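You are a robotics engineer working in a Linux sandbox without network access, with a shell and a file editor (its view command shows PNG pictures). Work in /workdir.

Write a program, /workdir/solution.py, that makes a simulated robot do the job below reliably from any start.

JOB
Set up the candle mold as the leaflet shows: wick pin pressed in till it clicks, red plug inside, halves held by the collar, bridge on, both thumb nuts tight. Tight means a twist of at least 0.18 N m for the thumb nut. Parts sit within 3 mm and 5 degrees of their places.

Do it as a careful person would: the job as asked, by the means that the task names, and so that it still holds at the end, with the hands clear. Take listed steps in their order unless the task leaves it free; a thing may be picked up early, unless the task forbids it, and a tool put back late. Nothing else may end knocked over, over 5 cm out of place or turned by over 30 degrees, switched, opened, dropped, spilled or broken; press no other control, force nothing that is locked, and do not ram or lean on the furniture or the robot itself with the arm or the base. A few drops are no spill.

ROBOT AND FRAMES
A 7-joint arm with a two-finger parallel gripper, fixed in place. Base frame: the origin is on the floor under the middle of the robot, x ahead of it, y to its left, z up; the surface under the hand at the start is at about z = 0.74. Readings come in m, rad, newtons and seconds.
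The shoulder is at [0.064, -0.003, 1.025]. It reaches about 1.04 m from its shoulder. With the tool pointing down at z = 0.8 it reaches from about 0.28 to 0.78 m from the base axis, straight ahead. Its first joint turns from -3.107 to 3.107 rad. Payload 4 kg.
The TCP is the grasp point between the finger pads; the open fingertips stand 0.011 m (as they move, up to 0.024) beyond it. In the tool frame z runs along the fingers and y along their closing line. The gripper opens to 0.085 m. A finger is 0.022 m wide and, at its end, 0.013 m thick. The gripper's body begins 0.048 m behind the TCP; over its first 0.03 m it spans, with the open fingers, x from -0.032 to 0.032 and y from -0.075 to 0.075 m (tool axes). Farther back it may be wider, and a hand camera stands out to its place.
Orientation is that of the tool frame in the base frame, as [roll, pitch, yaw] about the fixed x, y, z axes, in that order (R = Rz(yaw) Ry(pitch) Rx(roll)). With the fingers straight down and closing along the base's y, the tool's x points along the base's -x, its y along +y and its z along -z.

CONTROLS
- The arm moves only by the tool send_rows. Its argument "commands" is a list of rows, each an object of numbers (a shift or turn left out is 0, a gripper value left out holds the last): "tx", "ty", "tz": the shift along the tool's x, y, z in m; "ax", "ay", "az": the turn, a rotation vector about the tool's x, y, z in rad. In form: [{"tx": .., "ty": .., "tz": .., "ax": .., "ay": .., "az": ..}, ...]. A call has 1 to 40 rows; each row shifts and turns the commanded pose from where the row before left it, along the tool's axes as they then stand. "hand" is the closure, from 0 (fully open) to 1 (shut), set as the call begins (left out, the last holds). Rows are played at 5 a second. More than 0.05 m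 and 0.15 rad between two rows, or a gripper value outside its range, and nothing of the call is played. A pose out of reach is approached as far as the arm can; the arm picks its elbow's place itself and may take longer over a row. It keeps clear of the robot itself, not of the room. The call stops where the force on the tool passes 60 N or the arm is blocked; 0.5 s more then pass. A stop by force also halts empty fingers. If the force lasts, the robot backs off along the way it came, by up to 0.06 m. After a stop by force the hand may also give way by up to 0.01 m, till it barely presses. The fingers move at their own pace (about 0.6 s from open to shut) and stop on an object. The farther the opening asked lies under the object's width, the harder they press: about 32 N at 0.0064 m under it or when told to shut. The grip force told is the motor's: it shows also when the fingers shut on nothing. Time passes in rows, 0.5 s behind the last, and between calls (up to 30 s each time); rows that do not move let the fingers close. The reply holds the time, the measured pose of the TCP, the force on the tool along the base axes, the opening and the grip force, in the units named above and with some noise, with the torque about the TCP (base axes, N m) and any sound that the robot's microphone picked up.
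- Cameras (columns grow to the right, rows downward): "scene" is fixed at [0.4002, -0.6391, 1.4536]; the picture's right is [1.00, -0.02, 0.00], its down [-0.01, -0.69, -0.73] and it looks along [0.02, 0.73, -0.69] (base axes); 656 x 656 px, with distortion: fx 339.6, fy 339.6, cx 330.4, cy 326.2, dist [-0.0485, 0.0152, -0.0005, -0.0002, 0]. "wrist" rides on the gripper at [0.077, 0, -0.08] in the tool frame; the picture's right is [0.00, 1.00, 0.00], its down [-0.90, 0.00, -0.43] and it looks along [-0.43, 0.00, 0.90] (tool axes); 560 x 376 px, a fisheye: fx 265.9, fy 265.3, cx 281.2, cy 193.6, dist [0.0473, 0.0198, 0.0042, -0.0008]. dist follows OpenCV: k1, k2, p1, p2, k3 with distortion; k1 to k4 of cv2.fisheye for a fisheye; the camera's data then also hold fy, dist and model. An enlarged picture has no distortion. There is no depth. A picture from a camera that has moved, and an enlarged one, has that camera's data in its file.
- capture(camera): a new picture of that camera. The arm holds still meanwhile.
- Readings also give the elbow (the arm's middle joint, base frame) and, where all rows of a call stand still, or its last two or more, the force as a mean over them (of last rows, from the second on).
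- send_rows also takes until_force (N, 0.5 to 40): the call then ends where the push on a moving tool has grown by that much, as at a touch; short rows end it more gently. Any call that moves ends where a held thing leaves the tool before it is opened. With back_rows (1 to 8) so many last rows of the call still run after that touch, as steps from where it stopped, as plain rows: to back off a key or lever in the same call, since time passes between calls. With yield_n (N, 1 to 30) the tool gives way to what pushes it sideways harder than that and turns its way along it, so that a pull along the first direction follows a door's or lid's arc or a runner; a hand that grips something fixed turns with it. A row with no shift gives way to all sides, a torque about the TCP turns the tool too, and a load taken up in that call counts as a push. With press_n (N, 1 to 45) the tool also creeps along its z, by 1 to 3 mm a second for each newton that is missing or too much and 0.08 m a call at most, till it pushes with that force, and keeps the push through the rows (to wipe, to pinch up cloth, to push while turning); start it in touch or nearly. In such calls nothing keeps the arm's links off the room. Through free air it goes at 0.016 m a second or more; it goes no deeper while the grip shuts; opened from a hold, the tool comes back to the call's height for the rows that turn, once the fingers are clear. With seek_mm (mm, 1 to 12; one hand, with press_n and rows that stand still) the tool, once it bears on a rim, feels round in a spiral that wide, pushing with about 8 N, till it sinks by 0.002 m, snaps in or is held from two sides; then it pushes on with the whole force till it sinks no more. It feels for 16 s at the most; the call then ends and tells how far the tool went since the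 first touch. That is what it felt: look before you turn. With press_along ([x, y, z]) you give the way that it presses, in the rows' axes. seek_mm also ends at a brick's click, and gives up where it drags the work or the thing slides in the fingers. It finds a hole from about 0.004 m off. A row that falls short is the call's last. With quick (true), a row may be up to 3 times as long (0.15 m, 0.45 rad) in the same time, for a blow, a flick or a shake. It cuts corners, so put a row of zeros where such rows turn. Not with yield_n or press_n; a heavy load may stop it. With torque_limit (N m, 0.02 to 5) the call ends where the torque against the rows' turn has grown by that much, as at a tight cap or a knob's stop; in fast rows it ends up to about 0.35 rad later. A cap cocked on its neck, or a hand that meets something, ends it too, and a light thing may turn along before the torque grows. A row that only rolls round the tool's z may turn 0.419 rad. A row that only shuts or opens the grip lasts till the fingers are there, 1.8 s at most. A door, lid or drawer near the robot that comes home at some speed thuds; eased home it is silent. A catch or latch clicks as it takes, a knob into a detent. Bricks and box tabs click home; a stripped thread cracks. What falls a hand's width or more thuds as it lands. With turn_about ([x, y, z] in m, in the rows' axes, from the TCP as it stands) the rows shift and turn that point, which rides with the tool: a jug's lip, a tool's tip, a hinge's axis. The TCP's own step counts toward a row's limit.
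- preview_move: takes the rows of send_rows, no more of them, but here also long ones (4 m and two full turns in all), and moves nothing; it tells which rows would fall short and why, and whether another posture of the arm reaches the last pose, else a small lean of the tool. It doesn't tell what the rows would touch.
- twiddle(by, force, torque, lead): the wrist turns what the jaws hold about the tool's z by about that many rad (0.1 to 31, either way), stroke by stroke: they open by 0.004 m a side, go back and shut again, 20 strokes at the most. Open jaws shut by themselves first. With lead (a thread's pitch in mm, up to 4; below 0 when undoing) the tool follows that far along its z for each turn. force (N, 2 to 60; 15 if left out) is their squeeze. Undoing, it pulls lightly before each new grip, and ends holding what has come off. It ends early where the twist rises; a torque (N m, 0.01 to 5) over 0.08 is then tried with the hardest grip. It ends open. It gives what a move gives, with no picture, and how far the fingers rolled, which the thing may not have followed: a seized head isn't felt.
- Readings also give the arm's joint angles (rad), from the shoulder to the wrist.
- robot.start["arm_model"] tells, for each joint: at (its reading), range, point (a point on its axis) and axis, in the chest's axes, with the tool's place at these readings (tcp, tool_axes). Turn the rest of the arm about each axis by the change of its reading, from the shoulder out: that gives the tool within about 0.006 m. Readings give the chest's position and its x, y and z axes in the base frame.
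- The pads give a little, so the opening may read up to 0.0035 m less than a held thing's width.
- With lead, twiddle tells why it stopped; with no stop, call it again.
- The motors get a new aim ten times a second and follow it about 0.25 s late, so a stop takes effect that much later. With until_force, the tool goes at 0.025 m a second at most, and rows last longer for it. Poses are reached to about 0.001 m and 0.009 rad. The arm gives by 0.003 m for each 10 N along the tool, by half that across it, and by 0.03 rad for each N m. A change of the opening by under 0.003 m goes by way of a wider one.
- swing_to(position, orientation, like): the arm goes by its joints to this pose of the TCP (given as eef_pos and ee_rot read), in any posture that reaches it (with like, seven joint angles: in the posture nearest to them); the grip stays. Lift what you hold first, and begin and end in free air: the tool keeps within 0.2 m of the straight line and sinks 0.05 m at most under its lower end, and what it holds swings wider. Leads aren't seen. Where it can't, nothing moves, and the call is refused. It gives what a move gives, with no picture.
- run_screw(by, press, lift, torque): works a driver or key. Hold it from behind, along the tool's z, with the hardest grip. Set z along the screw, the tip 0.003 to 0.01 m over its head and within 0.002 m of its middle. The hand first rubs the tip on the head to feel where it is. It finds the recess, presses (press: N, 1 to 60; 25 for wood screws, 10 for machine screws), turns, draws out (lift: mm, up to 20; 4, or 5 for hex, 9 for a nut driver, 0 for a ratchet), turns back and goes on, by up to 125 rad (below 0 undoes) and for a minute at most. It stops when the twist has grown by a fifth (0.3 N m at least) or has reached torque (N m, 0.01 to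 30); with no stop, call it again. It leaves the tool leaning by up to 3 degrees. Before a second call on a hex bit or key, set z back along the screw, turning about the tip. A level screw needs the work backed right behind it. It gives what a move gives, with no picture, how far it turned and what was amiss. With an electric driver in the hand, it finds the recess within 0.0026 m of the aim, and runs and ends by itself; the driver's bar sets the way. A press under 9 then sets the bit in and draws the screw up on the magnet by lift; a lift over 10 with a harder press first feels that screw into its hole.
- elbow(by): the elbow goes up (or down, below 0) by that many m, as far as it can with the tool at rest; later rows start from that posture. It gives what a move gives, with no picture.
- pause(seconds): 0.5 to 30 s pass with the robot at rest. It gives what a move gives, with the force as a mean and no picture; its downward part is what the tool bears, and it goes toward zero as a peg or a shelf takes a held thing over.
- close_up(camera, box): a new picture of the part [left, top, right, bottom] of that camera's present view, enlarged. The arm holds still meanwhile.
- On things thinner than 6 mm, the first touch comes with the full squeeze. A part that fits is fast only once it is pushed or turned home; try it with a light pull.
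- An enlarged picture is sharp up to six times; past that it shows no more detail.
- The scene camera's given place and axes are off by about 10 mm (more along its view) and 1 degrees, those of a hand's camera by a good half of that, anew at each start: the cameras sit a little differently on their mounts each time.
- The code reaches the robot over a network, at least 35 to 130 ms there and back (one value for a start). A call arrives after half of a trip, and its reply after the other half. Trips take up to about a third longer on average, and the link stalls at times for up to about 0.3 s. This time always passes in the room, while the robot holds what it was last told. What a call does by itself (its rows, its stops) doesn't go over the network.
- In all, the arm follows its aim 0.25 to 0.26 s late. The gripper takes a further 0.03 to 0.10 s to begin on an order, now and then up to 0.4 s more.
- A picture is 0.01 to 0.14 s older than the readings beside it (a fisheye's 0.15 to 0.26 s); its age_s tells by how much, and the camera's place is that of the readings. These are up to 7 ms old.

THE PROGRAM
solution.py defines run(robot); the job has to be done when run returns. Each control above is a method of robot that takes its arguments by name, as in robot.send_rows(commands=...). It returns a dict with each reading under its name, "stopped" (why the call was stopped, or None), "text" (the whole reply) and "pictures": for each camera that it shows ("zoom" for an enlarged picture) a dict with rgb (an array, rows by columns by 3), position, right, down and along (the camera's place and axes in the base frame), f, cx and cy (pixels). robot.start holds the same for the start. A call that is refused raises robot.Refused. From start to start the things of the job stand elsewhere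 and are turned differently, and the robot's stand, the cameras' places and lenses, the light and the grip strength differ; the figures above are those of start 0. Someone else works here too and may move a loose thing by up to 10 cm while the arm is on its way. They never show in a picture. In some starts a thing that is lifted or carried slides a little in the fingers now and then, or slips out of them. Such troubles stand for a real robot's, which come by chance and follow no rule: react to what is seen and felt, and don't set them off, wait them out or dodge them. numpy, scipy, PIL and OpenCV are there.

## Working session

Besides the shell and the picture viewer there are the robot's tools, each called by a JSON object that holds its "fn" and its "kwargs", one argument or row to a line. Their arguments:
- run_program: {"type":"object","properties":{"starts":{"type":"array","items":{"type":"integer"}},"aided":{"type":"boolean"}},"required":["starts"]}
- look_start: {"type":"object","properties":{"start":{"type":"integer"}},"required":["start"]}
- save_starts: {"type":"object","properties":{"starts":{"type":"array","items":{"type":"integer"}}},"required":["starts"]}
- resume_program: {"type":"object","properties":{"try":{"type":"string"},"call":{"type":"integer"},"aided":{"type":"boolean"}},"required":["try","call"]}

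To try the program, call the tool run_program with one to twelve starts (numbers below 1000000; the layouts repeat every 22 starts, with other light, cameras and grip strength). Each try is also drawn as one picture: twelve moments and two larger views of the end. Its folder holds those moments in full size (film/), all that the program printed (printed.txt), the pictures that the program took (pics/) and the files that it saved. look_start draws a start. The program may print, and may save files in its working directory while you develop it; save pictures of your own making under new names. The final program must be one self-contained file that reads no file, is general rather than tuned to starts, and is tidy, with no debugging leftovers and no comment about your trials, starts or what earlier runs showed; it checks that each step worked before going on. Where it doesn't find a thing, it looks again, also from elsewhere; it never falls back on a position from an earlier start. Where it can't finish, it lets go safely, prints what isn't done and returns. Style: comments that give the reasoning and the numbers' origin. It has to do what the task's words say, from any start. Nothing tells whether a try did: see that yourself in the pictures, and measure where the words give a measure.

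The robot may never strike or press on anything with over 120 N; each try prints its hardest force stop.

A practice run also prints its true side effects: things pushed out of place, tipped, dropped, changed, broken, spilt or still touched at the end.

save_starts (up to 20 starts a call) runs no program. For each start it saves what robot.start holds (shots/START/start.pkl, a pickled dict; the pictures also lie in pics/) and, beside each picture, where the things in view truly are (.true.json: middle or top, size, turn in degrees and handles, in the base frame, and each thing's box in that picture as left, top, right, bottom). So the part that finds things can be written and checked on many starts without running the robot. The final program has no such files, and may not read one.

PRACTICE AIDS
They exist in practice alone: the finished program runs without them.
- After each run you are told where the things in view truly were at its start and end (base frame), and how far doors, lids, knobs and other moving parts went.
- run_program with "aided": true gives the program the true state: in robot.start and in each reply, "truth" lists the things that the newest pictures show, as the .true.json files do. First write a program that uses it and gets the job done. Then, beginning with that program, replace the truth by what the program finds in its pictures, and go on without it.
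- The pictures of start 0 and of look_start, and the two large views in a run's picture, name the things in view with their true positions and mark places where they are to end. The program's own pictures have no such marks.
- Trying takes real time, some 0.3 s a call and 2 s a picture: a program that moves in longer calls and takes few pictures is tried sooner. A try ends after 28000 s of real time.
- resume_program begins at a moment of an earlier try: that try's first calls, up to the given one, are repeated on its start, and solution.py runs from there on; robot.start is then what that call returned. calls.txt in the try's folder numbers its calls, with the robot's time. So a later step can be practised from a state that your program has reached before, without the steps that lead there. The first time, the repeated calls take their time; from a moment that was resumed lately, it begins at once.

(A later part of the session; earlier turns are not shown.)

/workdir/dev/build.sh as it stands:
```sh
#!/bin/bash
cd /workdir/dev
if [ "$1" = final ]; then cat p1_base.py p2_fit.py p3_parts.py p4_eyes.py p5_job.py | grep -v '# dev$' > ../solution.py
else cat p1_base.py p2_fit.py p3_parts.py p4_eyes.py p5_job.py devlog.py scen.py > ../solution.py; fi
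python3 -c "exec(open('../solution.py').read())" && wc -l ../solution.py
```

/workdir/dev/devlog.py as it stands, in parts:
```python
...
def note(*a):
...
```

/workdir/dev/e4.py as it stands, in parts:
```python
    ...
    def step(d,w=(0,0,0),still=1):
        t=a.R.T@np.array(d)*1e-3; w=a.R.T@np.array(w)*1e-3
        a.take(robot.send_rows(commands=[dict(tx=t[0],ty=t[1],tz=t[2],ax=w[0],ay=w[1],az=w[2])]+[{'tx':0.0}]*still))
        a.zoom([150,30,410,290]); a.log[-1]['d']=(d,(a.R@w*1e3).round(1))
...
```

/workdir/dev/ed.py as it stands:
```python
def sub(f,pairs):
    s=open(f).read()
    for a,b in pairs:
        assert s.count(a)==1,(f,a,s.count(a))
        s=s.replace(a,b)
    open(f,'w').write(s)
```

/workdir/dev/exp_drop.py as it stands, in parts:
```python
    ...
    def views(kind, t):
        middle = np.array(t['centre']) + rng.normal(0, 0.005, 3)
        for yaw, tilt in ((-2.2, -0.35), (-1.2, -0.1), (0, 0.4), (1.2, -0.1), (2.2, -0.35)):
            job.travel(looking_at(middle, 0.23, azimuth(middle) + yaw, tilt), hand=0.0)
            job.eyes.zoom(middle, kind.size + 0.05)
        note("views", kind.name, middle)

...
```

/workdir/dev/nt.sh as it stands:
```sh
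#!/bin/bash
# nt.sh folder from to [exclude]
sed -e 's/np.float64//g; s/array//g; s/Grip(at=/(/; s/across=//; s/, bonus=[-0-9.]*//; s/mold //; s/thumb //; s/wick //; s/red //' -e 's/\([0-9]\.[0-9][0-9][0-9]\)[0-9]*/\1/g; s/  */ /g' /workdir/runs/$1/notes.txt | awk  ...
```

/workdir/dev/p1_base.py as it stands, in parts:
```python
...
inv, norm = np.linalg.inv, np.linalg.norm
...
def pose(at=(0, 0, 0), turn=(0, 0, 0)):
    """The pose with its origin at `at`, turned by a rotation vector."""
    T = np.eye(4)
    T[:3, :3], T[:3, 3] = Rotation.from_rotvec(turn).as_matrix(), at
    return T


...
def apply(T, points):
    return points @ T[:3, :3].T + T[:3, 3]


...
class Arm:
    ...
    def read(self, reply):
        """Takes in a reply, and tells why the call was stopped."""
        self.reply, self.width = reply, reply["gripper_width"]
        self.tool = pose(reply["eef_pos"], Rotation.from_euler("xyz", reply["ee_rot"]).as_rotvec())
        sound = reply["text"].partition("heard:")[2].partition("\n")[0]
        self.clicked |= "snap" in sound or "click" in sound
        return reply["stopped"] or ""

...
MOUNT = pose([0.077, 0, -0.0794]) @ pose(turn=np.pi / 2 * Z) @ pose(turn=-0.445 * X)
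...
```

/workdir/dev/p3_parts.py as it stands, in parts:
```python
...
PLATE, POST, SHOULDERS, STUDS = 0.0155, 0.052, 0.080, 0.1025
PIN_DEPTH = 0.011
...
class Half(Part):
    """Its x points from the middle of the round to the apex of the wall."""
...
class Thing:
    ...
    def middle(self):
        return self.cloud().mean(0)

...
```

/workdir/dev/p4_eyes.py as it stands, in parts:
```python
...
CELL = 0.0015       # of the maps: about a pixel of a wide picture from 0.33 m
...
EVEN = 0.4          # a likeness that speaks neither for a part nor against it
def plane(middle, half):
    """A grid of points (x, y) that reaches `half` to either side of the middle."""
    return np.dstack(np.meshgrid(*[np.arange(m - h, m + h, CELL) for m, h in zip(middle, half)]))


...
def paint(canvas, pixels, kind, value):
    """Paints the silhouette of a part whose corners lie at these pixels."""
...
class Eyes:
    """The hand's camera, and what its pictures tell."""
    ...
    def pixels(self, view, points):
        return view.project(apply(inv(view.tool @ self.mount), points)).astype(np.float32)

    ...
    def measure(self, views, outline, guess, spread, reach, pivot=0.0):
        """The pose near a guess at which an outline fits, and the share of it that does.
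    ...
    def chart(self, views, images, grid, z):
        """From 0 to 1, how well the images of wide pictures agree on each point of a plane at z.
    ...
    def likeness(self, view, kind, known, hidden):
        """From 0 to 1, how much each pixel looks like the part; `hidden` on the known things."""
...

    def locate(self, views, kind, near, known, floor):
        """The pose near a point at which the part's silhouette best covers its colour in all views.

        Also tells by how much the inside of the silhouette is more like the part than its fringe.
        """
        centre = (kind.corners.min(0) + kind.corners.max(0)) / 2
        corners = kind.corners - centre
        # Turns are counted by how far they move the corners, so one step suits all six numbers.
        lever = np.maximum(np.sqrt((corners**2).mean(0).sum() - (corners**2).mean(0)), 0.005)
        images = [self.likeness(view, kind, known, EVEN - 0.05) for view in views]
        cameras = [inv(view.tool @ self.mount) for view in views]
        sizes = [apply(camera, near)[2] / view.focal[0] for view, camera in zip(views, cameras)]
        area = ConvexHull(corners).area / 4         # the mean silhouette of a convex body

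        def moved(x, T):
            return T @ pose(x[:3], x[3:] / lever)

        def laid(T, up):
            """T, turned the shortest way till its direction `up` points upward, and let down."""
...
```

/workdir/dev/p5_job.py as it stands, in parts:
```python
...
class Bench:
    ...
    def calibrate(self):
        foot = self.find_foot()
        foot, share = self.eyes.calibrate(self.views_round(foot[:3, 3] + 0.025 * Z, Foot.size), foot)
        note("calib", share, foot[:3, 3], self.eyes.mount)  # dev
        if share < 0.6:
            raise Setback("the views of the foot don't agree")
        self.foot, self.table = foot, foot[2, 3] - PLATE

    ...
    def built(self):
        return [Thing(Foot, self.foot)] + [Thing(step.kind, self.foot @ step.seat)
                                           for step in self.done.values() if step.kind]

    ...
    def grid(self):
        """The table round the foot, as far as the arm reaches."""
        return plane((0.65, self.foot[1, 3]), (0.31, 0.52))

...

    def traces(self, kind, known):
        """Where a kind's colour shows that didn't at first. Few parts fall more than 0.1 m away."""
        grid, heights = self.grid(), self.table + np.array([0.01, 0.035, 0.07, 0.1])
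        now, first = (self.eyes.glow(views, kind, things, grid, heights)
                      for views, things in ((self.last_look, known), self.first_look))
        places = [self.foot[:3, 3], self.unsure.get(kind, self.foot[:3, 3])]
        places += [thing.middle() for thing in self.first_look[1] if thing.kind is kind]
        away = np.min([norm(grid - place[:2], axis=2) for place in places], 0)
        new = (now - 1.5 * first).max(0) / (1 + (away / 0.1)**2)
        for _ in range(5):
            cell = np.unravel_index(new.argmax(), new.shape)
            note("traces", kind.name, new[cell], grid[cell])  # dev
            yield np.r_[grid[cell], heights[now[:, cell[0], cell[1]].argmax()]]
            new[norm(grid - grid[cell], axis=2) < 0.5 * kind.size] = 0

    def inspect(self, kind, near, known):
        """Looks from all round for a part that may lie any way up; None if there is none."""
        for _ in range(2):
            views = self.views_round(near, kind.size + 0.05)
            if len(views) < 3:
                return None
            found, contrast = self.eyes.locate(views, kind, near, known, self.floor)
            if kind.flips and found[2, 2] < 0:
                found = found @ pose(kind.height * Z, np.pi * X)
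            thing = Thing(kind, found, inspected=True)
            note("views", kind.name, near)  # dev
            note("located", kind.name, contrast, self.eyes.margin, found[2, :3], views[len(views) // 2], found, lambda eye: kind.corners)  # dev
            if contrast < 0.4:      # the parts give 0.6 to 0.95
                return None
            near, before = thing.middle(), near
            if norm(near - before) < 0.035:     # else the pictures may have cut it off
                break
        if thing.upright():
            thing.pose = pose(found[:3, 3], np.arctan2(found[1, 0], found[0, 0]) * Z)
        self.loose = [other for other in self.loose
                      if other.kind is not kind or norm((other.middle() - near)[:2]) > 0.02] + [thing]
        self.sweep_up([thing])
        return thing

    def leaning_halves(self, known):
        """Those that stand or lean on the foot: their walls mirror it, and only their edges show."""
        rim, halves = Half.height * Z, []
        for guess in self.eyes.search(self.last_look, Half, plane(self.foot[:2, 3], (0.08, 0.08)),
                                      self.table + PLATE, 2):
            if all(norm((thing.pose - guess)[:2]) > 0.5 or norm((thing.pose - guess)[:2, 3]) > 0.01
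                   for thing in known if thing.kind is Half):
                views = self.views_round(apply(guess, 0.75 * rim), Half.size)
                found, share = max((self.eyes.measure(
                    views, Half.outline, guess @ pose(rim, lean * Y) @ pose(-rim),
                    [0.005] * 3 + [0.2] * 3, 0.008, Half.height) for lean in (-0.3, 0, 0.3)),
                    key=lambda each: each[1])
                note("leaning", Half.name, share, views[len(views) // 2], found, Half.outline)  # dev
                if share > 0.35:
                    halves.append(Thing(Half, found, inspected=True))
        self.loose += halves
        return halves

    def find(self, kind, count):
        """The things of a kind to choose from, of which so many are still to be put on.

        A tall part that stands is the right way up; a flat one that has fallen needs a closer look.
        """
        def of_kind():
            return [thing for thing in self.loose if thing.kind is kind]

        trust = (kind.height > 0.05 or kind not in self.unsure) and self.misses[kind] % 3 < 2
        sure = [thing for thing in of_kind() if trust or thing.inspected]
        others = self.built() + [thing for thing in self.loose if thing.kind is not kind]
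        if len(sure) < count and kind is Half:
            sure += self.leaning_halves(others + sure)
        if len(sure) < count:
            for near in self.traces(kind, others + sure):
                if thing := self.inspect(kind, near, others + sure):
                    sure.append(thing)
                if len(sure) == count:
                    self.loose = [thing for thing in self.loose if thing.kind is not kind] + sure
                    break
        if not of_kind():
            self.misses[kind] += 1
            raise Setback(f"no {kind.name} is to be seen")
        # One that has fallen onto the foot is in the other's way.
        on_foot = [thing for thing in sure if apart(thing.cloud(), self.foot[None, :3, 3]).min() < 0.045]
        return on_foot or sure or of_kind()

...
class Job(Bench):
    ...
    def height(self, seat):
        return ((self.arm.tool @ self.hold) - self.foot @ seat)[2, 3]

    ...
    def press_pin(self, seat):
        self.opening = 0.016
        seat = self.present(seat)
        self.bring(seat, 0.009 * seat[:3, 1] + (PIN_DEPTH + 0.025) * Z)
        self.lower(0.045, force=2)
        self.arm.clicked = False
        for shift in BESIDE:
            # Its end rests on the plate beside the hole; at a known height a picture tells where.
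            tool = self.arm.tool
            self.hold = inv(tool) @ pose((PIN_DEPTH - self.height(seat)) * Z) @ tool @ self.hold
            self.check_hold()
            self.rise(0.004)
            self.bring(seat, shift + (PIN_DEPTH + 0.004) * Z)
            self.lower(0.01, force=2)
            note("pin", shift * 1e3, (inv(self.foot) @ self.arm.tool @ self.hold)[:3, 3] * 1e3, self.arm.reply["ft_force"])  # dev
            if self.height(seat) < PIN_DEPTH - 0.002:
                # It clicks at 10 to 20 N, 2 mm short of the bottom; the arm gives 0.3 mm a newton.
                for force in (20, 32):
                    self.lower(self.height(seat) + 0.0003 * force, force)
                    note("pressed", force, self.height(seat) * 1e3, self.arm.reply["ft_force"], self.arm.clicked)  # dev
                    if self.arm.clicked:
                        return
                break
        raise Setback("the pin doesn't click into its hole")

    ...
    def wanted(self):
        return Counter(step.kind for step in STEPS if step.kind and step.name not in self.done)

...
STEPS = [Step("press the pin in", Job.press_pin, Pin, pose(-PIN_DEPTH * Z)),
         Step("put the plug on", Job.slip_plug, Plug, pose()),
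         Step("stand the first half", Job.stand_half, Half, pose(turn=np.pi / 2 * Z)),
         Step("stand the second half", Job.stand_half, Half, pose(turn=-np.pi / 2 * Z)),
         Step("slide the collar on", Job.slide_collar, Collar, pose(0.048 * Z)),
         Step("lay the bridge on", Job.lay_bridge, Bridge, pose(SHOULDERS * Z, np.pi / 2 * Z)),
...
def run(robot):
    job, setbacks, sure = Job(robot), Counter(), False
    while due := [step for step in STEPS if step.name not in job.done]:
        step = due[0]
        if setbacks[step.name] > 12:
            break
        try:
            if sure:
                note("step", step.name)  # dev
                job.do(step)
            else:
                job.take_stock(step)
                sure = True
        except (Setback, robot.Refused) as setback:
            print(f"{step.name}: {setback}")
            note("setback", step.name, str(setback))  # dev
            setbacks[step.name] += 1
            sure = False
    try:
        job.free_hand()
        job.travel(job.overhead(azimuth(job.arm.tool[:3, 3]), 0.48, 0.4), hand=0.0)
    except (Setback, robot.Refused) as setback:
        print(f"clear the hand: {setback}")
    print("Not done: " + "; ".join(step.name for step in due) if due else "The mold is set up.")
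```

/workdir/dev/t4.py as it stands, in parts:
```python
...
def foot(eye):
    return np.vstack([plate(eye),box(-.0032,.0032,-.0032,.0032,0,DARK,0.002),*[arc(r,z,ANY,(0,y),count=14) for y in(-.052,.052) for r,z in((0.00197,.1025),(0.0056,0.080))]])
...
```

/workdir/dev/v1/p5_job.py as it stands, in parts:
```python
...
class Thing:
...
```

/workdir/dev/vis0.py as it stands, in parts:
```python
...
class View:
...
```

```bash
cd /workdir; for s in 77 78 79; do echo == $s; dev/nt.sh 026_start$s 0 3000 "search|views|] step|spot|foot |sight|hold |feel|shut|sits|tip |take|traces" | cut -c1-140 | head -36; done
```

```text
== 77
[0 t=0] inject [['half', 'check_foot', 1, 0.47], ['plug', 'check_foot', 1, 0.69], ['mold half', 'present', 2, 0.95], ['nut', 'check_foot', 0
[16 t=39] calib 0.901 [0.64 0.17 0.76] [[ 0. -0.9 -0.43 0.08] [ 1. 0. 0. -0. ] [ 0. -0.43 0.9 -0.08] [ 0. 0. 0. 1. ]]
 ## drop ['pin', 'present', -1, 0.78] at [0.61 0.08 0.98]
[50 t=101] setback press the pin in the pin slipped out of the fingers
[77 t=159] located pin 0.811 [(6.0), (1.0)] [0.99 0.11 0.01] | err [ 0.2 0.7 -0.3] tilt 89.6/90
[103 t=240] located pin 0.830 [(6.5), (2.0)] [-0.07 -1. 0. ] | err [ 0.4 0.1 -0.2] tilt 89.9/90
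[124 t=294] pin [0. 0. 0.] [-0.17 -0.16 -3.34] [0.4, 0.2, -1.9]
 !! [125 t=296] ['heard: snap']
[125 t=296] pressed 20 0.447 [0.7, -0.2, 6.9] True
 ## drop ['plug', 'check_foot', -1, 0.69] at [0.6 0.14 0.91]
[161 t=352] setback put the plug on the plug slipped out of the fingers
[197 t=416] located plug 0.970 1.090 [ 0. -0.01 1. ] | err [ 0.4 -0.3 0.1] tilt 0.6/0
 !! [233 t=496] ['heard: thud', 'STOP stopped in row 7: the held thing left the tool; the commanded pose is now the measuone']
[233 t=496] setback put the plug on the plug slipped out of the fingers
[270 t=559] located plug 0.973 1.170 [-0.01 0. 1. ] | err [ 0.2 0.5 -0.2] tilt 0.5/0
 ## drop ['half', 'check_foot', -1, 0.47] at [0.67 0.19 0.95]
[315 t=649] setback stand the first half the half slipped out of the fingers
[351 t=710] located half 0.860 1.130 [-1. 0.09 0. ] | err [-0.5 0.5 2.1] tilt 89.7/90
 ## drop ['half', 'present', -1, 0.95] at [0.64 0.17 0.95]
[368 t=749] setback stand the first half the half slipped out of the fingers
[404 t=811] located half 0.855 1.130 [-0.99 0.1 0.01] | err [-0.8 0.3 2.2] tilt 89.3/90
[414 t=847] located half 0.568 0.410 [-0.52 0.05 0.85] | err [-0. 0.7 0.4] tilt 31.8/32
 !! [475 t=978] ['heard: thud, thud', 'STOP stopped in row 15: the held thing left the tool; the commanded pose is now the measuone']
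[475 t=978] setback stand the second half the half slipped out of the fingers
[511 t=1038] located half 0.815 0.980 [ 1. -0.01 0.02] | err [ 0.7 -0. 1.8] tilt 88.7/90
 ## drop ['nut', 'check_foot', -1, 0.66] at [ 0.56 -0. 0.84]
[665 t=1292] setback start the first nut the nut slipped out of the fingers
[697 t=1342] located nut 0.842 0.930 [ 0.01 -0.01 1. ] | err [ 0. 0.4 -0.2] tilt 0.6/0
[706 t=1374] located nut 0.777 0.800 [0.02 0.03 1. ] | err [-0.1 -0.6 -0.2] tilt 1.8/0
== 78
[0 t=0] inject [['collar', 'present', 2, 0.72], ['pin', 'check_foot', 1, 0.78], ['bridge', 'present', 3, 0.62], ['nut', 'check_foot', 1, 0.5
[15 t=36] calib 0.851 [0.64 0.02 0.76] [[ 0. -0.9 -0.44 0.08] [ 1. 0.01 -0.01 0. ] [ 0.01 -0.44 0.9 -0.09] [ 0. 0. 0. 1. ]]
 ## drop ['pin', 'check_foot', -1, 0.78] at [ 0.62 -0.03 0.98]
[44 t=91] setback press the pin in the pin slipped out of the fingers
[71 t=148] located pin 0.760 [(6.0), (1.0)] [0.02 1. 0. ] | err [ 0.9 0.2 -0.1] tilt 89.8/90
[94 t=222] located pin 0.857 [(6.0), (2.0)] [ 0.01 -1. 0. ] | err [-0.5 -0.5 -0.2] tilt 89.7/90
 ## drop ['pin', 'bring', -1, 0.42] at [0.62 0.04 0.95]
[111 t=265] setback press the pin in the pin slipped out of the fingers
[137 t=318] located pin 0.854 [(6.0), (2.0)] [ 1. -0.03 0. ] | err [-0.3 -0.3 -0.4] tilt 89.9/90
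[159 t=395] located pin 0.848 [(6.0), (2.0)] [-0.08 1. -0. ] | err [ 0.2 -0.2 -0. ] tilt 90.2/90
[168 t=422] setback press the pin in the fingers missed the pin
[194 t=475] located pin 0.852 [(6.5), (2.0)] [1. 0.09 0. ] | err [ 0.2 -0.1 -0.3] tilt 89.8/90
[217 t=527] pin [0. 0. 0.] [ 0. 0.53 -0.46] [0.5, 0.6, 0.3]
[221 t=531] pin [0. 0. 0.] [ 0.53 0.48 -2.89] [0.7, 0.9, 0.1]
 !! [222 t=533] ['heard: snap']
[222 t=533] pressed 20 0.217 [0.3, 0.5, 7.8] True
 ## drop ['collar', 'present', -1, 0.72] at [0.64 0.02 0.9 ]
[360 t=734] setback slide the collar on the collar slipped out of the fingers
 ## drop ['nut', 'check_foot', -1, 0.56] at [ 0.61 -0.09 0.91]
[452 t=855] setback start the first nut the nut slipped out of the fingers
[482 t=903] located nut 0.857 0.980 [ 0.01 -0.02 1. ] | err [ 0.2 -0.3 0.6] tilt 1.3/0
[492 t=935] located nut 0.221 -0.060 [-0.85 -0.5 0.18] | err [-1.7 2.6 5.5] tilt 79.8/0
[500 t=963] located nut 0.893 1.040 [ 0.02 0.02 -1. ] | err [-0.1 -0.2 1.6] tilt 178.2/180
[554 t=1077] located nut 0.916 0.860 [ 0.63 0.78 -0.01] | err [ 0.2 -0.1 0.9] tilt 90.6/90
[574 t=1147] located nut 0.901 1.090 [-0.03 -0.01 1. ] | err [-0.1 -0.2 0.5] tilt 1.6/0
== 79
[0 t=0] inject [['bridge', 'present', 3, 0.66], ['pin', 'present', 2, 0.47], ['nut', 'check_foot', 1, 0.31], ['bridge', 'set_down', 1, 0.7],
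[16 t=39] calib 0.835 [0.64 0.12 0.76] [[ 0. -0.9 -0.43 0.08] [ 1. 0. 0. -0. ] [-0. -0.43 0.9 -0.09] [ 0. 0. 0. 1. ]]
 ## drop ['pin', 'present', -1, 0.47] at [0.63 0.09 0.98]
[50 t=101] setback press the pin in the pin slipped out of the fingers
[75 t=158] located pin 0.776 [(7.0), (2.0)] [-0.84 0.52 -0.13] | err [ 0.2 0.3 -0.4] tilt 97.5/98
[98 t=233] located pin 0.872 [(6.0), (2.0)] [-0.13 -0.99 0. ] | err [ 0.2 0.7 -0.1] tilt 90.0/90
[124 t=303] pin [0. 0. 0.] [-1.23 0.41 -0.34] [0.7, -1.0, 0.1]
[128 t=307] pin [0. 0. 0.] [ 0.26 -0.52 -2.72] [-0.1, -0.3, -0.6]
 !! [129 t=310] ['heard: snap']
[129 t=310] pressed 20 0.011 [0.7, 0.1, 9.2] True
[354 t=654] located nut 0.871 1.000 [-0.03 -0.02 1. ] | err [ 0.1 0. -0.1] tilt 1.9/0
 ## drop ['nut', 'check_foot', -1, 0.31] at [ 0.49 -0.04 0.91]
[370 t=686] setback start the first nut the nut slipped out of the fingers
[402 t=737] located nut 0.875 1.010 [ 0.05 -0.05 1. ] | err [0.1 0. 0.3] tilt 4.1/0
[410 t=767] located nut 0.869 1.000 [0.01 0.05 1. ] | err [-0.4 -0.4 0. ] tilt 2.9/0
```

```bash
cd /workdir/dev; mkdir -p v3; cp p[1-5]_*.py v3/; cat > /tmp/e.py <<'E'
from ed import sub
s=open('p5_job.py').read()
a=s.index('    def leaning_halves('); b=s.index('    def find(self, kind, count):')
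open('p5_job.py','w').write(s[:a]+s[b:])
sub('p5_job.py',[
('''    def traces(self, kind, known):
        """Where a kind's colour shows that didn't at first. Few parts fall more than 0.1 m away."""
''','''    def trace(self, kind, known, looked):
        """The next place to look at: where a kind's colour shows most that didn't show at first."""
'''),
('''        new = (now - 1.5 * first).max(0) / (1 + (away / 0.1)**2)
        for _ in range(5):
            cell = np.unravel_index(new.argmax(), new.shape)
            note("traces", kind.name, new[cell], grid[cell])  # dev
            yield np.r_[grid[cell], heights[now[:, cell[0], cell[1]].argmax()]]
            new[norm(grid - grid[cell], axis=2) < 0.5 * kind.size] = 0
''','''        new = (now - 1.5 * first).max(0) / (1 + (away / 0.1)**2)    # few parts fall 0.1 m away
        for place in looked:
            new[norm(grid - place[:2], axis=2) < 0.5 * kind.size] = 0
        cell = np.unravel_index(new.argmax(), new.shape)
        note("traces", kind.name, new[cell], grid[cell])  # dev
        return np.r_[grid[cell], heights[now[:, cell[0], cell[1]].argmax()]]
'''),
('''            thing = Thing(kind, found, inspected=True)
            note("views"''','''            there = contrast > 0.4      # the parts give 0.6 to 0.95
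            if kind is Half and found[2, 2] > 0.7:
                # Standing, its walls mirror what is round it and lose their colour; its rim shows.
                found, share = self.eyes.measure(views, Half.outline, found, [0.002] * 3 + [0.05] * 3,
                                                 0.004, Half.height / 2)
                there = share > 0.35
            thing = Thing(kind, found, inspected=True)
            note("views"'''),
('''            if contrast < 0.4:      # the parts give 0.6 to 0.95
                return None
''','''            if not there:
                return None
'''),
('''        if len(sure) < count and kind is Half:
            sure += self.leaning_halves(others + sure)
        if len(sure) < count:
            for near in self.traces(kind, others + sure):
                if thing := self.inspect(kind, near, others + sure):
                    sure.append(thing)
                if len(sure) == count:
                    self.loose = [thing for thing in self.loose if thing.kind is not kind] + sure
                    break
''','''        looked = []
        while len(sure) < count and len(looked) < 5:
            looked.append(self.trace(kind, others + sure, looked))
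            if thing := self.inspect(kind, looked[-1], others + sure):
                sure.append(thing)
        if len(sure) == count:
            self.loose = [thing for thing in self.loose if thing.kind is not kind] + sure
'''),
('if self.height(seat) < PIN_DEPTH - 0.002:','if self.height(seat) < PIN_DEPTH - 0.001:     # it has found the hole\'s chamfer'),
('setbacks[step.name] > 12','setbacks[step.name] > 20'),
])
E
python3 /tmp/e.py; sed -n '/    def inspect/,/    def sight/p' p5_job.py
```

```text
    def inspect(self, kind, near, known):
        """Looks from all round for a part that may lie any way up; None if there is none."""
        for _ in range(2):
            views = self.views_round(near, kind.size + 0.05)
            if len(views) < 3:
                return None
            found, contrast = self.eyes.locate(views, kind, near, known, self.floor)
            if kind.flips and found[2, 2] < 0:
                found = found @ pose(kind.height * Z, np.pi * X)
            thing = Thing(kind, found, inspected=True)
            note("views", kind.name, near)  # dev
            note("located", kind.name, contrast, self.eyes.margin, found[2, :3], views[len(views) // 2], found, lambda eye: kind.corners)  # dev
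            if contrast < 0.4:      # the parts give 0.6 to 0.95
                return None
            near, before = thing.middle(), near
            if norm(near - before) < 0.035:     # else the pictures may have cut it off
                break
        if thing.upright():
            thing.pose = pose(found[:3, 3], np.arctan2(found[1, 0], found[0, 0]) * Z)
        self.loose = [other for other in self.loose
                      if other.kind is not kind or norm((other.middle() - near)[:2]) > 0.02] + [thing]
        self.sweep_up([thing])
        return thing

    def leaning_halves(self, known):
        """Those that stand or lean on the foot: their walls mirror it, and only their edges show."""
        rim, halves = Half.height * Z, []
        for guess in self.eyes.search(self.last_look, Half, plane(self.foot[:2, 3], (0.08, 0.08)),
                                      self.table + PLATE, 2):
            if all(norm((thing.pose - guess)[:2]) > 0.5 or norm((thing.pose - guess)[:2, 3]) > 0.01
                   for thing in known if thing.kind is Half):
                views = self.views_round(apply(guess, 0.75 * rim), Half.size)
                found, share = max((self.eyes.measure(
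                    views, Half.outline, guess @ pose(rim, lean * Y) @ pose(-rim),
                    [0.005] * 3 + [0.2] * 3, 0.008, Half.height) for lean in (-0.3, 0, 0.3)),
                    key=lambda each: each[1])
                note("leaning", Half.name, share, views[len(views) // 2], found, Half.outline)  # dev
                if share > 0.35:
                    halves.append(Thing(Half, found, inspected=True))
        self.loose += halves
        return halves

    def find(self, kind, count):
        """The things of a kind to choose from, of which so many are still to be put on.

        A tall part that stands is the right way up; a flat one that has fallen needs a closer look.
        """
        def of_kind():
            return [thing for thing in self.loose if thing.kind is kind]

        trust = (kind.height > 0.05 or kind not in self.unsure) and self.misses[kind] % 3 < 2
        sure = [thing for thing in of_kind() if trust or thing.inspected]
        others = self.built() + [thing for thing in self.loose if thing.kind is not kind]
        if len(sure) < count and kind is Half:
            sure += self.leaning_halves(others + sure)
        if len(sure) < count:
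            for near in self.traces(kind, others + sure):
                if thing := self.inspect(kind, near, others + sure):
                    sure.append(thing)
                if len(sure) == count:
                    self.loose = [thing for thing in self.loose if thing.kind is not kind] + sure
                    break
        if not of_kind():
            self.misses[kind] += 1
            raise Setback(f"no {kind.name} is to be seen")
        # One that has fallen onto the foot is in the other's way.
        on_foot = [thing for thing in sure if apart(thing.cloud(), self.foot[None, :3, 3]).min() < 0.045]
        return on_foot or sure or of_kind()

    def sight(self, thing, reach, views=None):Traceback (most recent call last):
  File "/tmp/e.py", line 1, in <module>
    from ed import sub
ModuleNotFoundError: No module named 'ed'
```

```bash
cd /workdir/dev; python3 - <<'E'
s=open('/tmp/e.py').read()
old=s[s.index("            there = contrast > 0.4"):s.index("            thing = Thing(kind, found, inspected=True)\n            note(\"views\"'''),")]
new='''            there = contrast > 0.4      # the parts give 0.6 to 0.95
            if kind is Half and found[2, 2] > 0.7:
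                # Standing, its walls mirror what is round it and lose their colour; its rim shows.
                edged, share = self.eyes.measure(views, Half.outline, found, [0.002] * 3 + [0.05] * 3,
                                                 0.004, Half.height / 2)
                if share > 0.35:
                    found = edged
                    there = all(norm(Thing(Half, found).middle() - other.middle()) > 0.008
                                for other in known if other.kind is Half)
'''
exec(s.replace(old,new))
E
sed -n '/    def inspect/,/    def sight/p' p5_job.py | head -30; python3 - <<'E'
from ed import sub
sub('p5_job.py',[('''        except (Setback, robot.Refused) as setback:
            print(f"{step.name}: {setback}")''','''        except (Setback, robot.Refused, ValueError) as setback:     # the last: a fit with no answer
            print(f"{step.name}: {setback}")''')])
E
./build.sh final
```

```text
    def inspect(self, kind, near, known):
        """Looks from all round for a part that may lie any way up; None if there is none."""
        for _ in range(2):
            views = self.views_round(near, kind.size + 0.05)
            if len(views) < 3:
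                return None
            found, contrast = self.eyes.locate(views, kind, near, known, self.floor)
            if kind.flips and found[2, 2] < 0:
                found = found @ pose(kind.height * Z, np.pi * X)
            there = contrast > 0.4      # the parts give 0.6 to 0.95
            if kind is Half and found[2, 2] > 0.7:
                # Standing, its walls mirror what is round it and lose their colour; its rim shows.
                edged, share = self.eyes.measure(views, Half.outline, found, [0.002] * 3 + [0.05] * 3,
                                                 0.004, Half.height / 2)
                if share > 0.35:
                    found = edged
                    there = all(norm(Thing(Half, found).middle() - other.middle()) > 0.008
                                for other in known if other.kind is Half)
            thing = Thing(kind, found, inspected=True)
            note("views", kind.name, near)  # dev
            note("located", kind.name, contrast, self.eyes.margin, found[2, :3], views[len(views) // 2], found, lambda eye: kind.corners)  # dev
            if not there:
                return None
            near, before = thing.middle(), near
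            if norm(near - before) < 0.035:     # else the pictures may have cut it off
                break
        if thing.upright():
            thing.pose = pose(found[:3, 3], np.arctan2(found[1, 0], found[0, 0]) * Z)
        self.loose = [other for other in self.loose
                      if other.kind is not kind or norm((other.middle() - near)[:2]) > 0.02] + [thing]
1536 ../solution.py
```

{"fn": "run_program", "kwargs": {
  "starts": [100,101]
}}

```text
start 100: the program ran to its end; ended at 6252 s after 1983 calls; force stops 0; side effects: none; picture: runs/027_start100/film.png
truly, at the start (base frame, m): mold plug middle [0.559, 0.143, 0.749], turned 154.0 degrees; mold half middle [0.752, 0.08, 0.78], turned 131.0 degrees; mold half middle [0.471, 0.102, 0.78], turned -153.0 degrees; mold collar middle [0.52, -0.073, 0.749], turned -54.0 degrees; wick bridge middle [0.767, -0.043, 0.746], turned -108.0 degrees; wick pin middle [0.708, 0.256, 0.804], turned -180.0 degrees; thumb nut middle [0.612, -0.259, 0.748], turned -150.0 degrees; thumb nut middle [0.595, -0.195, 0.748], turned 93.0 degrees; mold foot middle [0.64, 0.02, 0.799], turned -90.0 degrees
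truly, at the end (base frame, m): mold plug middle [0.639, 0.02, 0.765], turned 133.0 degrees; mold half middle [0.781, 0.069, 0.751], turned -71.0 degrees; mold half middle [0.639, 0.031, 0.796], turned 90.0 degrees; mold collar middle [0.52, -0.073, 0.749], turned -54.0 degrees; wick bridge middle [0.767, -0.044, 0.746], turned -108.0 degrees; wick pin middle [0.64, 0.02, 0.802], turned 138.0 degrees; thumb nut middle [0.612, -0.259, 0.748], turned -150.0 degrees; thumb nut middle [0.595, -0.195, 0.748], turned 93.0 degrees; mold foot middle [0.64, 0.02, 0.799], turned -90.0 degrees
stand the second half: the mold half slipped out of the fingers
stand the second half: no mold half is to be seen
stand the second half: no mold half is to be seen
stand the second half: no mold half is to be seen
stand the second half: no mold half is to be seen
stand the second half: no mold half is to be seen
stand the second half: no mold half is to be seen
stand the second half: no mold half is to be seen
stand the second half: no mold half is to be seen
stand the second half: no mold half is to be seen
stand the second half: no mold half is to be seen
stand the second half: no mold half is to be seen
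stand the second half: no mold half is to be seen
stand the second half: no mold half is to be seen
stand the second half: no mold half is to be seen
stand the second half: no mold half is to be seen
stand the second half: no mold half is to be seen
stand the second half: no mold half is to be seen
stand the second half: no mold half is to be seen
stand the second half: no mold half is to be seen
stand the second half: no mold half is to be seen
Not done: stand the second half; slide the collar on; lay the bridge on; start the first nut; tighten the first nut; start the second nut; tighten the second nut; try the first nut again

start 101: the program ran to its end; ended at 857 s after 353 calls; force stops 0; side effects: none; picture: runs/027_start101/film.png
truly, at the start (base frame, m): mold plug middle [0.457, 0.172, 0.749], turned 102.0 degrees; mold half middle [0.741, 0.134, 0.78], turned 29.0 degrees; mold half middle [0.437, 0.353, 0.78], turned 70.0 degrees; mold collar middle [0.44, -0.01, 0.749], turned 173.0 degrees; wick bridge middle [0.707, -0.053, 0.746], turned 0.0 degrees; wick pin middle [0.709, 0.356, 0.804], turned 180.0 degrees; thumb nut middle [0.423, -0.118, 0.748], turned -15.0 degrees; thumb nut middle [0.716, -0.135, 0.748], turned -100.0 degrees
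truly, at the end (base frame, m): mold plug middle [0.64, 0.12, 0.765], turned 81.0 degrees; mold half middle [0.64, 0.109, 0.796], turned -90.0 degrees; mold half middle [0.64, 0.132, 0.796], turned 90.0 degrees; mold collar middle [0.64, 0.12, 0.813], turned 154.0 degrees; wick bridge middle [0.641, 0.119, 0.842], turned 90.0 degrees; wick pin middle [0.64, 0.119, 0.802], turned 150.0 degrees; thumb nut middle [0.64, 0.171, 0.856], turned -35.0 degrees; thumb nut middle [0.64, 0.067, 0.856], turned -109.0 degrees; mold foot middle [0.64, 0.119, 0.799], turned -90.0 degrees
The mold is set up.
```

View /workdir/runs/027_start100/film.png

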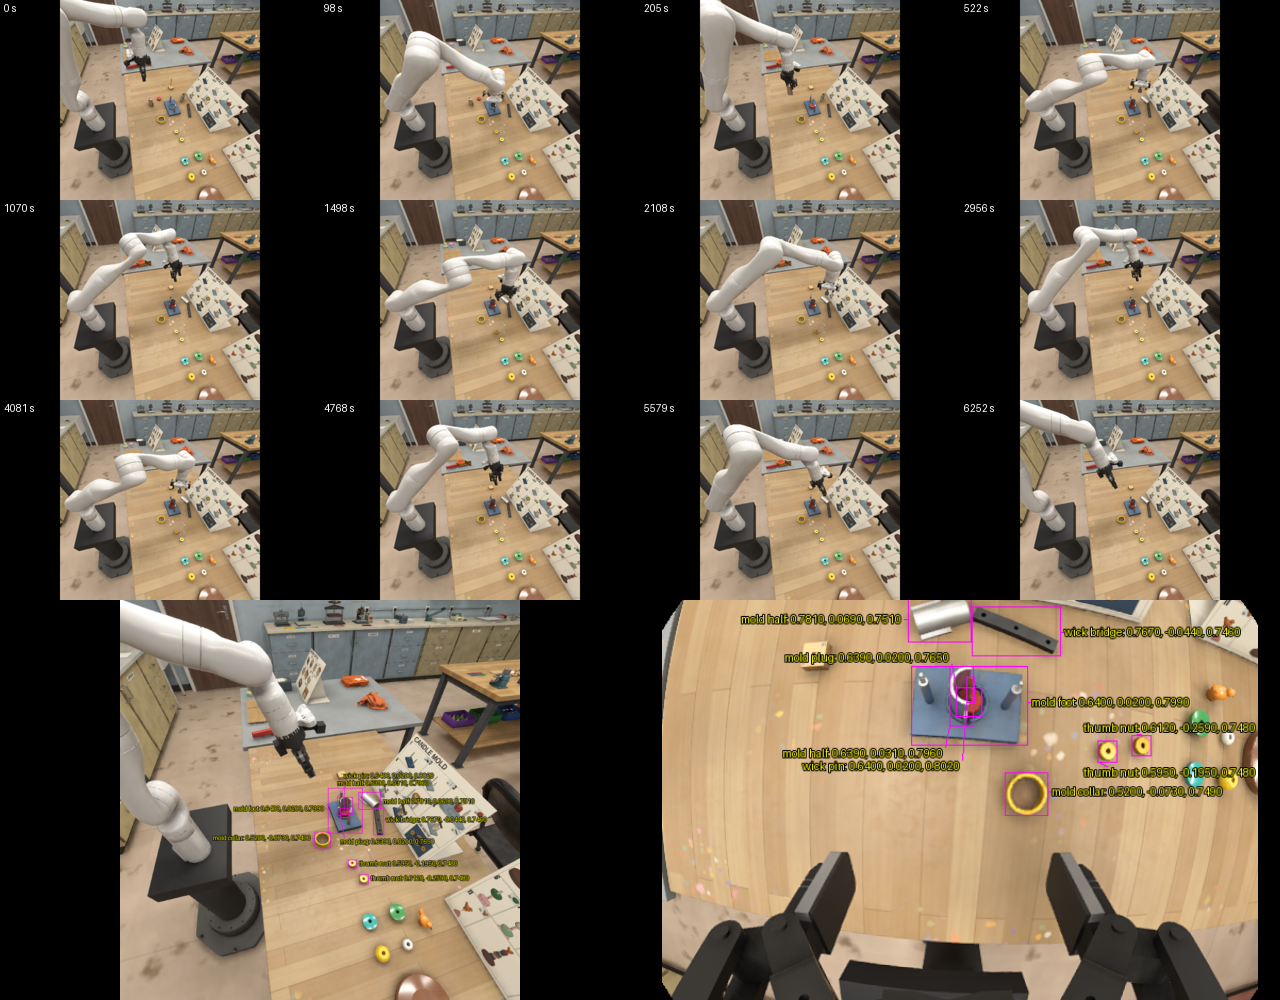

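```bash
cd /workdir/runs/027_start100; ls; ls pics | wc -l; sed -n '215,290p' calls.txt | cut -c1-130
```

```text
calls.txt
film
film.png
pics
printed.txt
solution.py
1794
215 434.7 s send_rows
216 434.8 s close_up
217 437.8 s send_rows
218 437.9 s close_up
219 441.3 s send_rows
220 441.4 s close_up
221 444.9 s send_rows
222 445.0 s close_up
223 448.0 s send_rows
224 448.1 s close_up
225 478.1 s send_rows
226 478.1 s close_up
227 481.2 s send_rows
228 481.3 s close_up
229 482.1 s send_rows
230 485.5 s send_rows
231 485.6 s close_up
232 489.0 s send_rows
233 489.1 s close_up
234 492.1 s send_rows
235 492.2 s close_up
236 522.4 s send_rows
237 522.5 s close_up
238 523.3 s send_rows
239 526.3 s send_rows
240 526.4 s close_up
241 529.8 s send_rows
242 529.9 s close_up
243 530.7 s send_rows
244 534.2 s send_rows
245 534.2 s close_up
246 537.3 s send_rows
247 537.4 s close_up
248 559.8 s send_rows
249 559.9 s close_up
250 562.9 s send_rows
251 563.0 s close_up
252 566.4 s send_rows
253 566.5 s close_up
254 570.0 s send_rows
255 570.0 s close_up
256 573.1 s send_rows
257 573.2 s close_up
258 591.8 s send_rows
259 594.4 s send_rows
260 594.5 s close_up
261 595.4 s send_rows
262 596.6 s send_rows
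263 598.0 s send_rows
264 598.1 s close_up
265 599.9 s send_rows
266 600.0 s close_up
267 601.3 s send_rows
268 602.7 s send_rows
269 604.1 s send_rows
270 604.2 s close_up
271 605.9 s send_rows
272 606.0 s close_up
273 609.8 s send_rows
274 609.9 s capture
275 612.5 s send_rows
276 612.6 s capture
277 615.2 s send_rows
278 615.3 s capture
279 617.7 s send_rows
280 617.8 s capture
281 619.8 s send_rows
282 619.9 s capture
283 622.0 s send_rows
284 622.0 s capture
285 639.6 s send_rows
286 639.7 s close_up
287 642.7 s send_rows
288 642.8 s close_up
289 646.2 s send_rows
290 646.3 s close_up
```

```bash
cd /workdir/runs/027_start100; ls pics | head -30 | tr '\n' ' '; echo; cat pics/$(ls pics | grep json | sed -n 4p); echo; cat pics/$(ls pics | grep json | sed -n 3p); grep -n capture calls.txt | head -22 | tr '\n' ';'; du -sh pics
```

```text
000_scene.json 000_scene.png 000_wrist.json 000_wrist.png 001_wrist.json 001_wrist.png 006_wrist.json 006_wrist.png 009_zoom.json 009_zoom.png 011_zoom.json 011_zoom.png 014_zoom.json 014_zoom.png 016_zoom.json 016_zoom.png 019_zoom.json 019_zoom.png 022_wrist.json 022_wrist.png 024_wrist.json 024_wrist.png 026_wrist.json 026_wrist.png 029_wrist.json 029_wrist.png 031_wrist.json 031_wrist.png 033_wrist.json 033_wrist.png 
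{"position": [0.5444, 0.1238, 1.1602], "right": [0.2463, -0.9692, -0.0005], "down": [-0.965, -0.2452, 0.0934], "along": [-0.0907, -0.0226, -0.9956], "f": 265.9, "cx": 281.2, "cy": 193.6, "fy": 265.3, "dist": [0.0473, 0.0198, 0.0042, -0.0008], "model": "fisheye", "age_s": 0.209}
{"position": [0.3627, 0.0961, 1.1328], "right": [0.0001, 1.0, 0.0003], "down": [0.9025, -0.0003, 0.4305], "along": [0.4305, 0.0003, -0.9025], "f": 265.9, "cx": 281.2, "cy": 193.6, "fy": 265.3, "dist": [0.0473, 0.0198, 0.0042, -0.0008], "model": "fisheye", "age_s": 0.21}1:1 0.1 s capture;5:5 8.8 s capture;17:17 38.7 s capture;19:19 41.0 s capture;21:21 43.3 s capture;23:23 45.6 s capture;25:25 47.6 s capture;27:27 49.5 s capture;173:173 280.1 s capture;175:175 282.4 s capture;177:177 284.8 s capture;179:179 287.1 s capture;181:181 289.0 s capture;183:183 290.9 s capture;274:274 609.9 s capture;276:276 612.6 s capture;278:278 615.3 s capture;280:280 617.8 s capture;282:282 619.9 s capture;284:284 622.0 s capture;351:351 861.5 s capture;353:353 864.8 s capture;297M	pics
```

```bash
cd /workdir/dev; cat > pics.py <<'E'
# rebuild views from the pics folder of a run of the final build
import sys,re,glob,json,time
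import numpy as np
np.set_printoptions(precision=3,suppress=True,linewidth=200)
NOTES=[]
def note(*a):
    if a[0] in SHOW: print('  ',*[x for x in a if isinstance(x,(str,float,np.floating)) or (isinstance(x,np.ndarray) and x.size<4)],flush=True)
SHOW={'traces','search'}
for f in('p1_base','p2_fit','p3_parts','p4_eyes','p5_job'): exec(open('/workdir/dev/'+f+'.py').read())
def files(d): return [f[:-5] for f in sorted(glob.glob('/workdir/runs/%s/pics/*.json'%d),key=lambda f:int(f.split('/')[-1].split('_')[0])) if 'scene' not in f][1:]
def load(f):
    p=json.load(open(f+'.json')); p['rgb']=cv2.imread(f+'.png')[...,::-1]
    C=np.eye(4); C[:3,:3]=Rotation.from_matrix(np.c_[p['right'],p['down'],p['along']]).as_matrix(); C[:3,3]=p['position']
    return View(p,C@inv(MOUNT))
def bench(F,foot):
    j=Job.__new__(Job); e=j.eyes=Eyes.__new__(Eyes); e.mount=MOUNT
    z=[f for f in F if 'zoom' in f][:5]
    j.foot,s=e.calibrate([load(f) for f in z],foot); j.table=j.foot[2,3]-PLATE; print('calib',s)
    j.done={}; j.loose=[]; j.clutter=np.zeros((0,3)); j.first_look=None; j.unsure={}; j.misses=Counter(); j.tried=[]
    return j
def survey(j,fs):
    it=iter(fs); j.travel=lambda *a,**k:None; j.eyes.wide=lambda:load(next(it)); j.survey(j.wanted())
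E
cat > /tmp/t.py <<'E'
from pics import *
F=files('027_start100'); W=[f for f in F if 'wrist' in f]; print([w.split('/')[-1][:4] for w in W[:22]])
j=bench(F,pose((0.64,0.02,0.7555)))
SHOW.remove('search')
survey(j,W[2:8])
for s in STEPS[:3]: j.done[s.name]=s
j.unsure[Half]=np.array([0.75,0.08,0.85])
survey(j,W[8:14]); print([(t.kind.name,t.pose[:2,3]) for t in j.loose])
known=j.built()+[t for t in j.loose if t.kind is not Half]; looked=[]
for k in range(5): looked.append(j.trace(Half,known,looked))
print(np.array(looked))
i=F.index(W[13]); print([f.split('/')[-1] for f in F[i:i+26]])
import pickle; pickle.dump((j.foot,j.eyes.mount,j.eyes.wood,j.eyes.blue,[(t.kind.name,t.pose) for t in known],looked),open('/tmp/s100.pkl','wb'))
E
PYTHONPATH=. python3 /tmp/t.py
```

```text
Traceback (most recent call last):
  File "/tmp/t.py", line 1, in <module>
    from pics import *
  File "/workdir/dev/pics.py", line 9, in <module>
    for f in('p1_base','p2_fit','p3_parts','p4_eyes','p5_job'): exec(open('/workdir/dev/'+f+'.py').read())
                                                                ~~~~^^^^^^^^^^^^^^^^^^^^^^^^^^^^^^^^^^^^^^
  File "<string>", line 5, in <module>
ModuleNotFoundError: No module named 'cv2'
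```

```bash
cd /workdir/dev; PYTHONPATH=.:$PYTHONPATH python3 /tmp/t.py
```

```text
['001_', '006_', '022_', '024_', '026_', '029_', '031_', '033_', '202_', '204_', '206_', '208_', '210_', '213_', '312_', '314_', '316_', '318_', '320_', '322_', '395_', '397_']
calib 0.9108910891089109
[('collar', array([ 0.52 , -0.072])), ('bridge', array([ 0.768, -0.04 ])), ('thumb nut', array([ 0.595, -0.195])), ('thumb nut', array([ 0.613, -0.259]))]
   traces mold half 0.7156975691632441 [0.774 0.077]
   traces mold half 0.0945969863755832 [0.787 0.018]
   traces mold half 0.07999353599218012 [0.717 0.057]
   traces mold half 0.05770624162507111 [0.787 0.135]
   traces mold half 0.0530249738298485 [0.729 0.117]
[[0.774 0.077 0.749]
 [0.787 0.018 0.809]
 [0.717 0.057 0.809]
 [0.787 0.135 0.749]
 [0.729 0.117 0.749]]
['213_wrist', '216_zoom', '218_zoom', '220_zoom', '222_zoom', '225_zoom', '228_zoom', '230_zoom', '232_zoom', '234_zoom', '236_zoom', '239_zoom', '241_zoom', '243_zoom', '245_zoom', '247_zoom', '250_zoom', '252_zoom', '254_zoom', '256_zoom', '258_zoom', '261_zoom', '263_zoom', '266_zoom', '268_zoom', '270_zoom']
```

```bash
cd /workdir/dev; cat > /tmp/t2.py <<'E'
from pics import *
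import pickle
F=files('027_start100'); j=bench(F,pose((0.64,0.02,0.7555)))
foot,mount,wood,blue,known,looked=pickle.load(open('/tmp/s100.pkl','rb'))
KN={k.name:k for k in(Foot,Pin,Plug,Half,Collar,Bridge,Nut)}; known=[Thing(KN[n],T) for n,T in known]
fs=[f for f in F if f.split('/')[-1][:3] in('216','218','220','222','225')]; views=[load(f) for f in fs]
t0=time.time(); T,c=j.eyes.locate(views,Half,looked[0],known,j.floor); print(c,T,Thing(Half,T).middle(),time.time()-t0)
ims=[]
for v in views:
    im=np.clip(v.rgb,0,255).astype(np.uint8)[...,::-1].copy(); m=paint(np.zeros(im.shape[:2],np.uint8),j.eyes.pixels(v,apply(T,Half.corners)),Half,1)
    im[cv2.dilate(m,np.ones((5,5),np.uint8))>m]=(0,255,0); l=(j.eyes.likeness(v,Half,known,.35)*255).astype(np.uint8)
    ims.append(np.vstack([cv2.resize(im,(250,250)),cv2.resize(np.dstack([l]*3),(250,250))]))
cv2.imwrite('/tmp/m.png',np.hstack(ims)); print(j.eyes.wood,j.eyes.blue)
E
PYTHONPATH=.:$PYTHONPATH python3 /tmp/t2.py
```

```text
calib 0.9108910891089109
0.19032261 [[ 0.398  0.839  0.372  0.795]
 [-0.044  0.422 -0.905  0.095]
 [-0.916  0.344  0.205  0.826]
 [ 0.     0.     0.     1.   ]] [0.815 0.058 0.823] 9.453019142150879
[5.249 5.064 4.785] 0.7198243
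```

View /tmp/m.png

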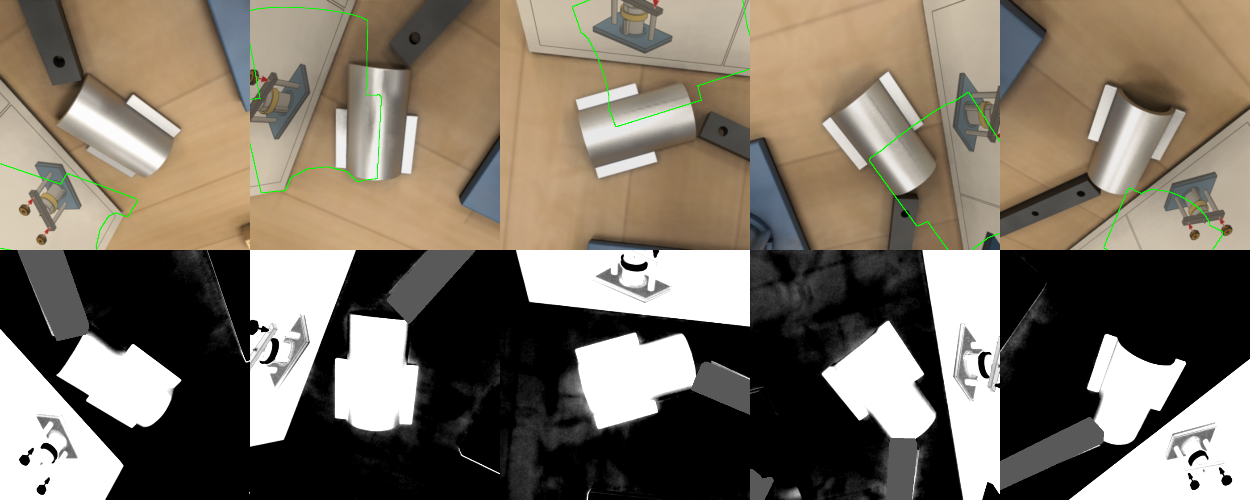

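```bash
cd /workdir/dev; python3 - <<'E'
from ed import sub
sub('p4_eyes.py',[
('''    def locate(self, views, kind, near, known, floor):
        """The pose near a point at which the part's silhouette best covers its colour in all views.

''','''    def novel(self, views, kind, known, first_look, spot):
        """The likeness in enlarged pictures of a spot on the table. It is just under even on the
        known things and on what had that colour from the first, as the leaflet and the beads may."""
        wides, things = first_look
        grid = plane(spot, (0.15, 0.15))
        before = self.chart(wides, [self.likeness(wide, kind, things, 0) for wide in wides], grid, spot[2])
        cells, images = np.float32(list(product((80, 120), repeat=2))), []
        for view in views:
            pixels = self.pixels(view, np.c_[grid[0, 0] + CELL * cells, np.full(4, spot[2])])
            old = cv2.warpPerspective(before, cv2.getPerspectiveTransform(cells, pixels),
                                      view.rgb.shape[1::-1]) > 0.25
            image = self.likeness(view, kind, known, EVEN - 0.05)
            images.append(np.minimum(image, EVEN - 0.05, out=image, where=old))
        return images

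    def locate(self, views, images, kind, near, floor):
        """The pose near a point at which the part's silhouette best covers its likeness in all views.

'''),
('''        images = [self.likeness(view, kind, known, EVEN - 0.05) for view in views]
        cameras''','''        cameras'''),
])
sub('p5_job.py',[
('''            found, contrast = self.eyes.locate(views, kind, near, known, self.floor)
''','''            images = self.eyes.novel(views, kind, known, self.first_look, np.r_[near[:2], self.table])
            found, contrast = self.eyes.locate(views, images, kind, near, self.floor)
'''),
])
E
cat > /tmp/t2.py <<'E'
from pics import *
import pickle
F=files('027_start100'); j=bench(F,pose((0.64,0.02,0.7555))); W=[f for f in F if 'wrist' in f]; SHOW.clear(); survey(j,W[2:8])
foot,mount,wood,blue,known,looked=pickle.load(open('/tmp/s100.pkl','rb'))
KN={k.name:k for k in(Foot,Pin,Plug,Half,Collar,Bridge,Nut)}; known=[Thing(KN[n],T) for n,T in known]
fs=[f for f in F if f.split('/')[-1][:3] in('216','218','220','222','225')]; views=[load(f) for f in fs]
t0=time.time(); I=j.eyes.novel(views,Half,known,j.first_look,np.r_[looked[0][:2],j.table]); T,c=j.eyes.locate(views,I,Half,looked[0],j.floor); print(c,T,Thing(Half,T).middle(),time.time()-t0)
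ims=[]
for v,l in zip(views,I):
    im=np.clip(v.rgb,0,255).astype(np.uint8)[...,::-1].copy(); m=paint(np.zeros(im.shape[:2],np.uint8),j.eyes.pixels(v,apply(T,Half.corners)),Half,1)
    im[cv2.dilate(m,np.ones((5,5),np.uint8))>m]=(0,255,0); l=(l*255).astype(np.uint8)
    ims.append(np.vstack([cv2.resize(im,(250,250)),cv2.resize(np.dstack([l]*3),(250,250))]))
cv2.imwrite('/tmp/m.png',np.hstack(ims)); print(j.eyes.wood,j.eyes.blue)
E
PYTHONPATH=.:$PYTHONPATH python3 /tmp/t2.py
```

```text
calib 0.9108910891089109
0.84045583 [[ 0.012 -0.925  0.381  0.766]
 [-0.016 -0.381 -0.924  0.107]
 [ 1.     0.005 -0.019  0.741]
 [ 0.     0.     0.     1.   ]] [0.781 0.07  0.752] 14.439878463745117
[5.249 5.064 4.785] 0.7198243
```

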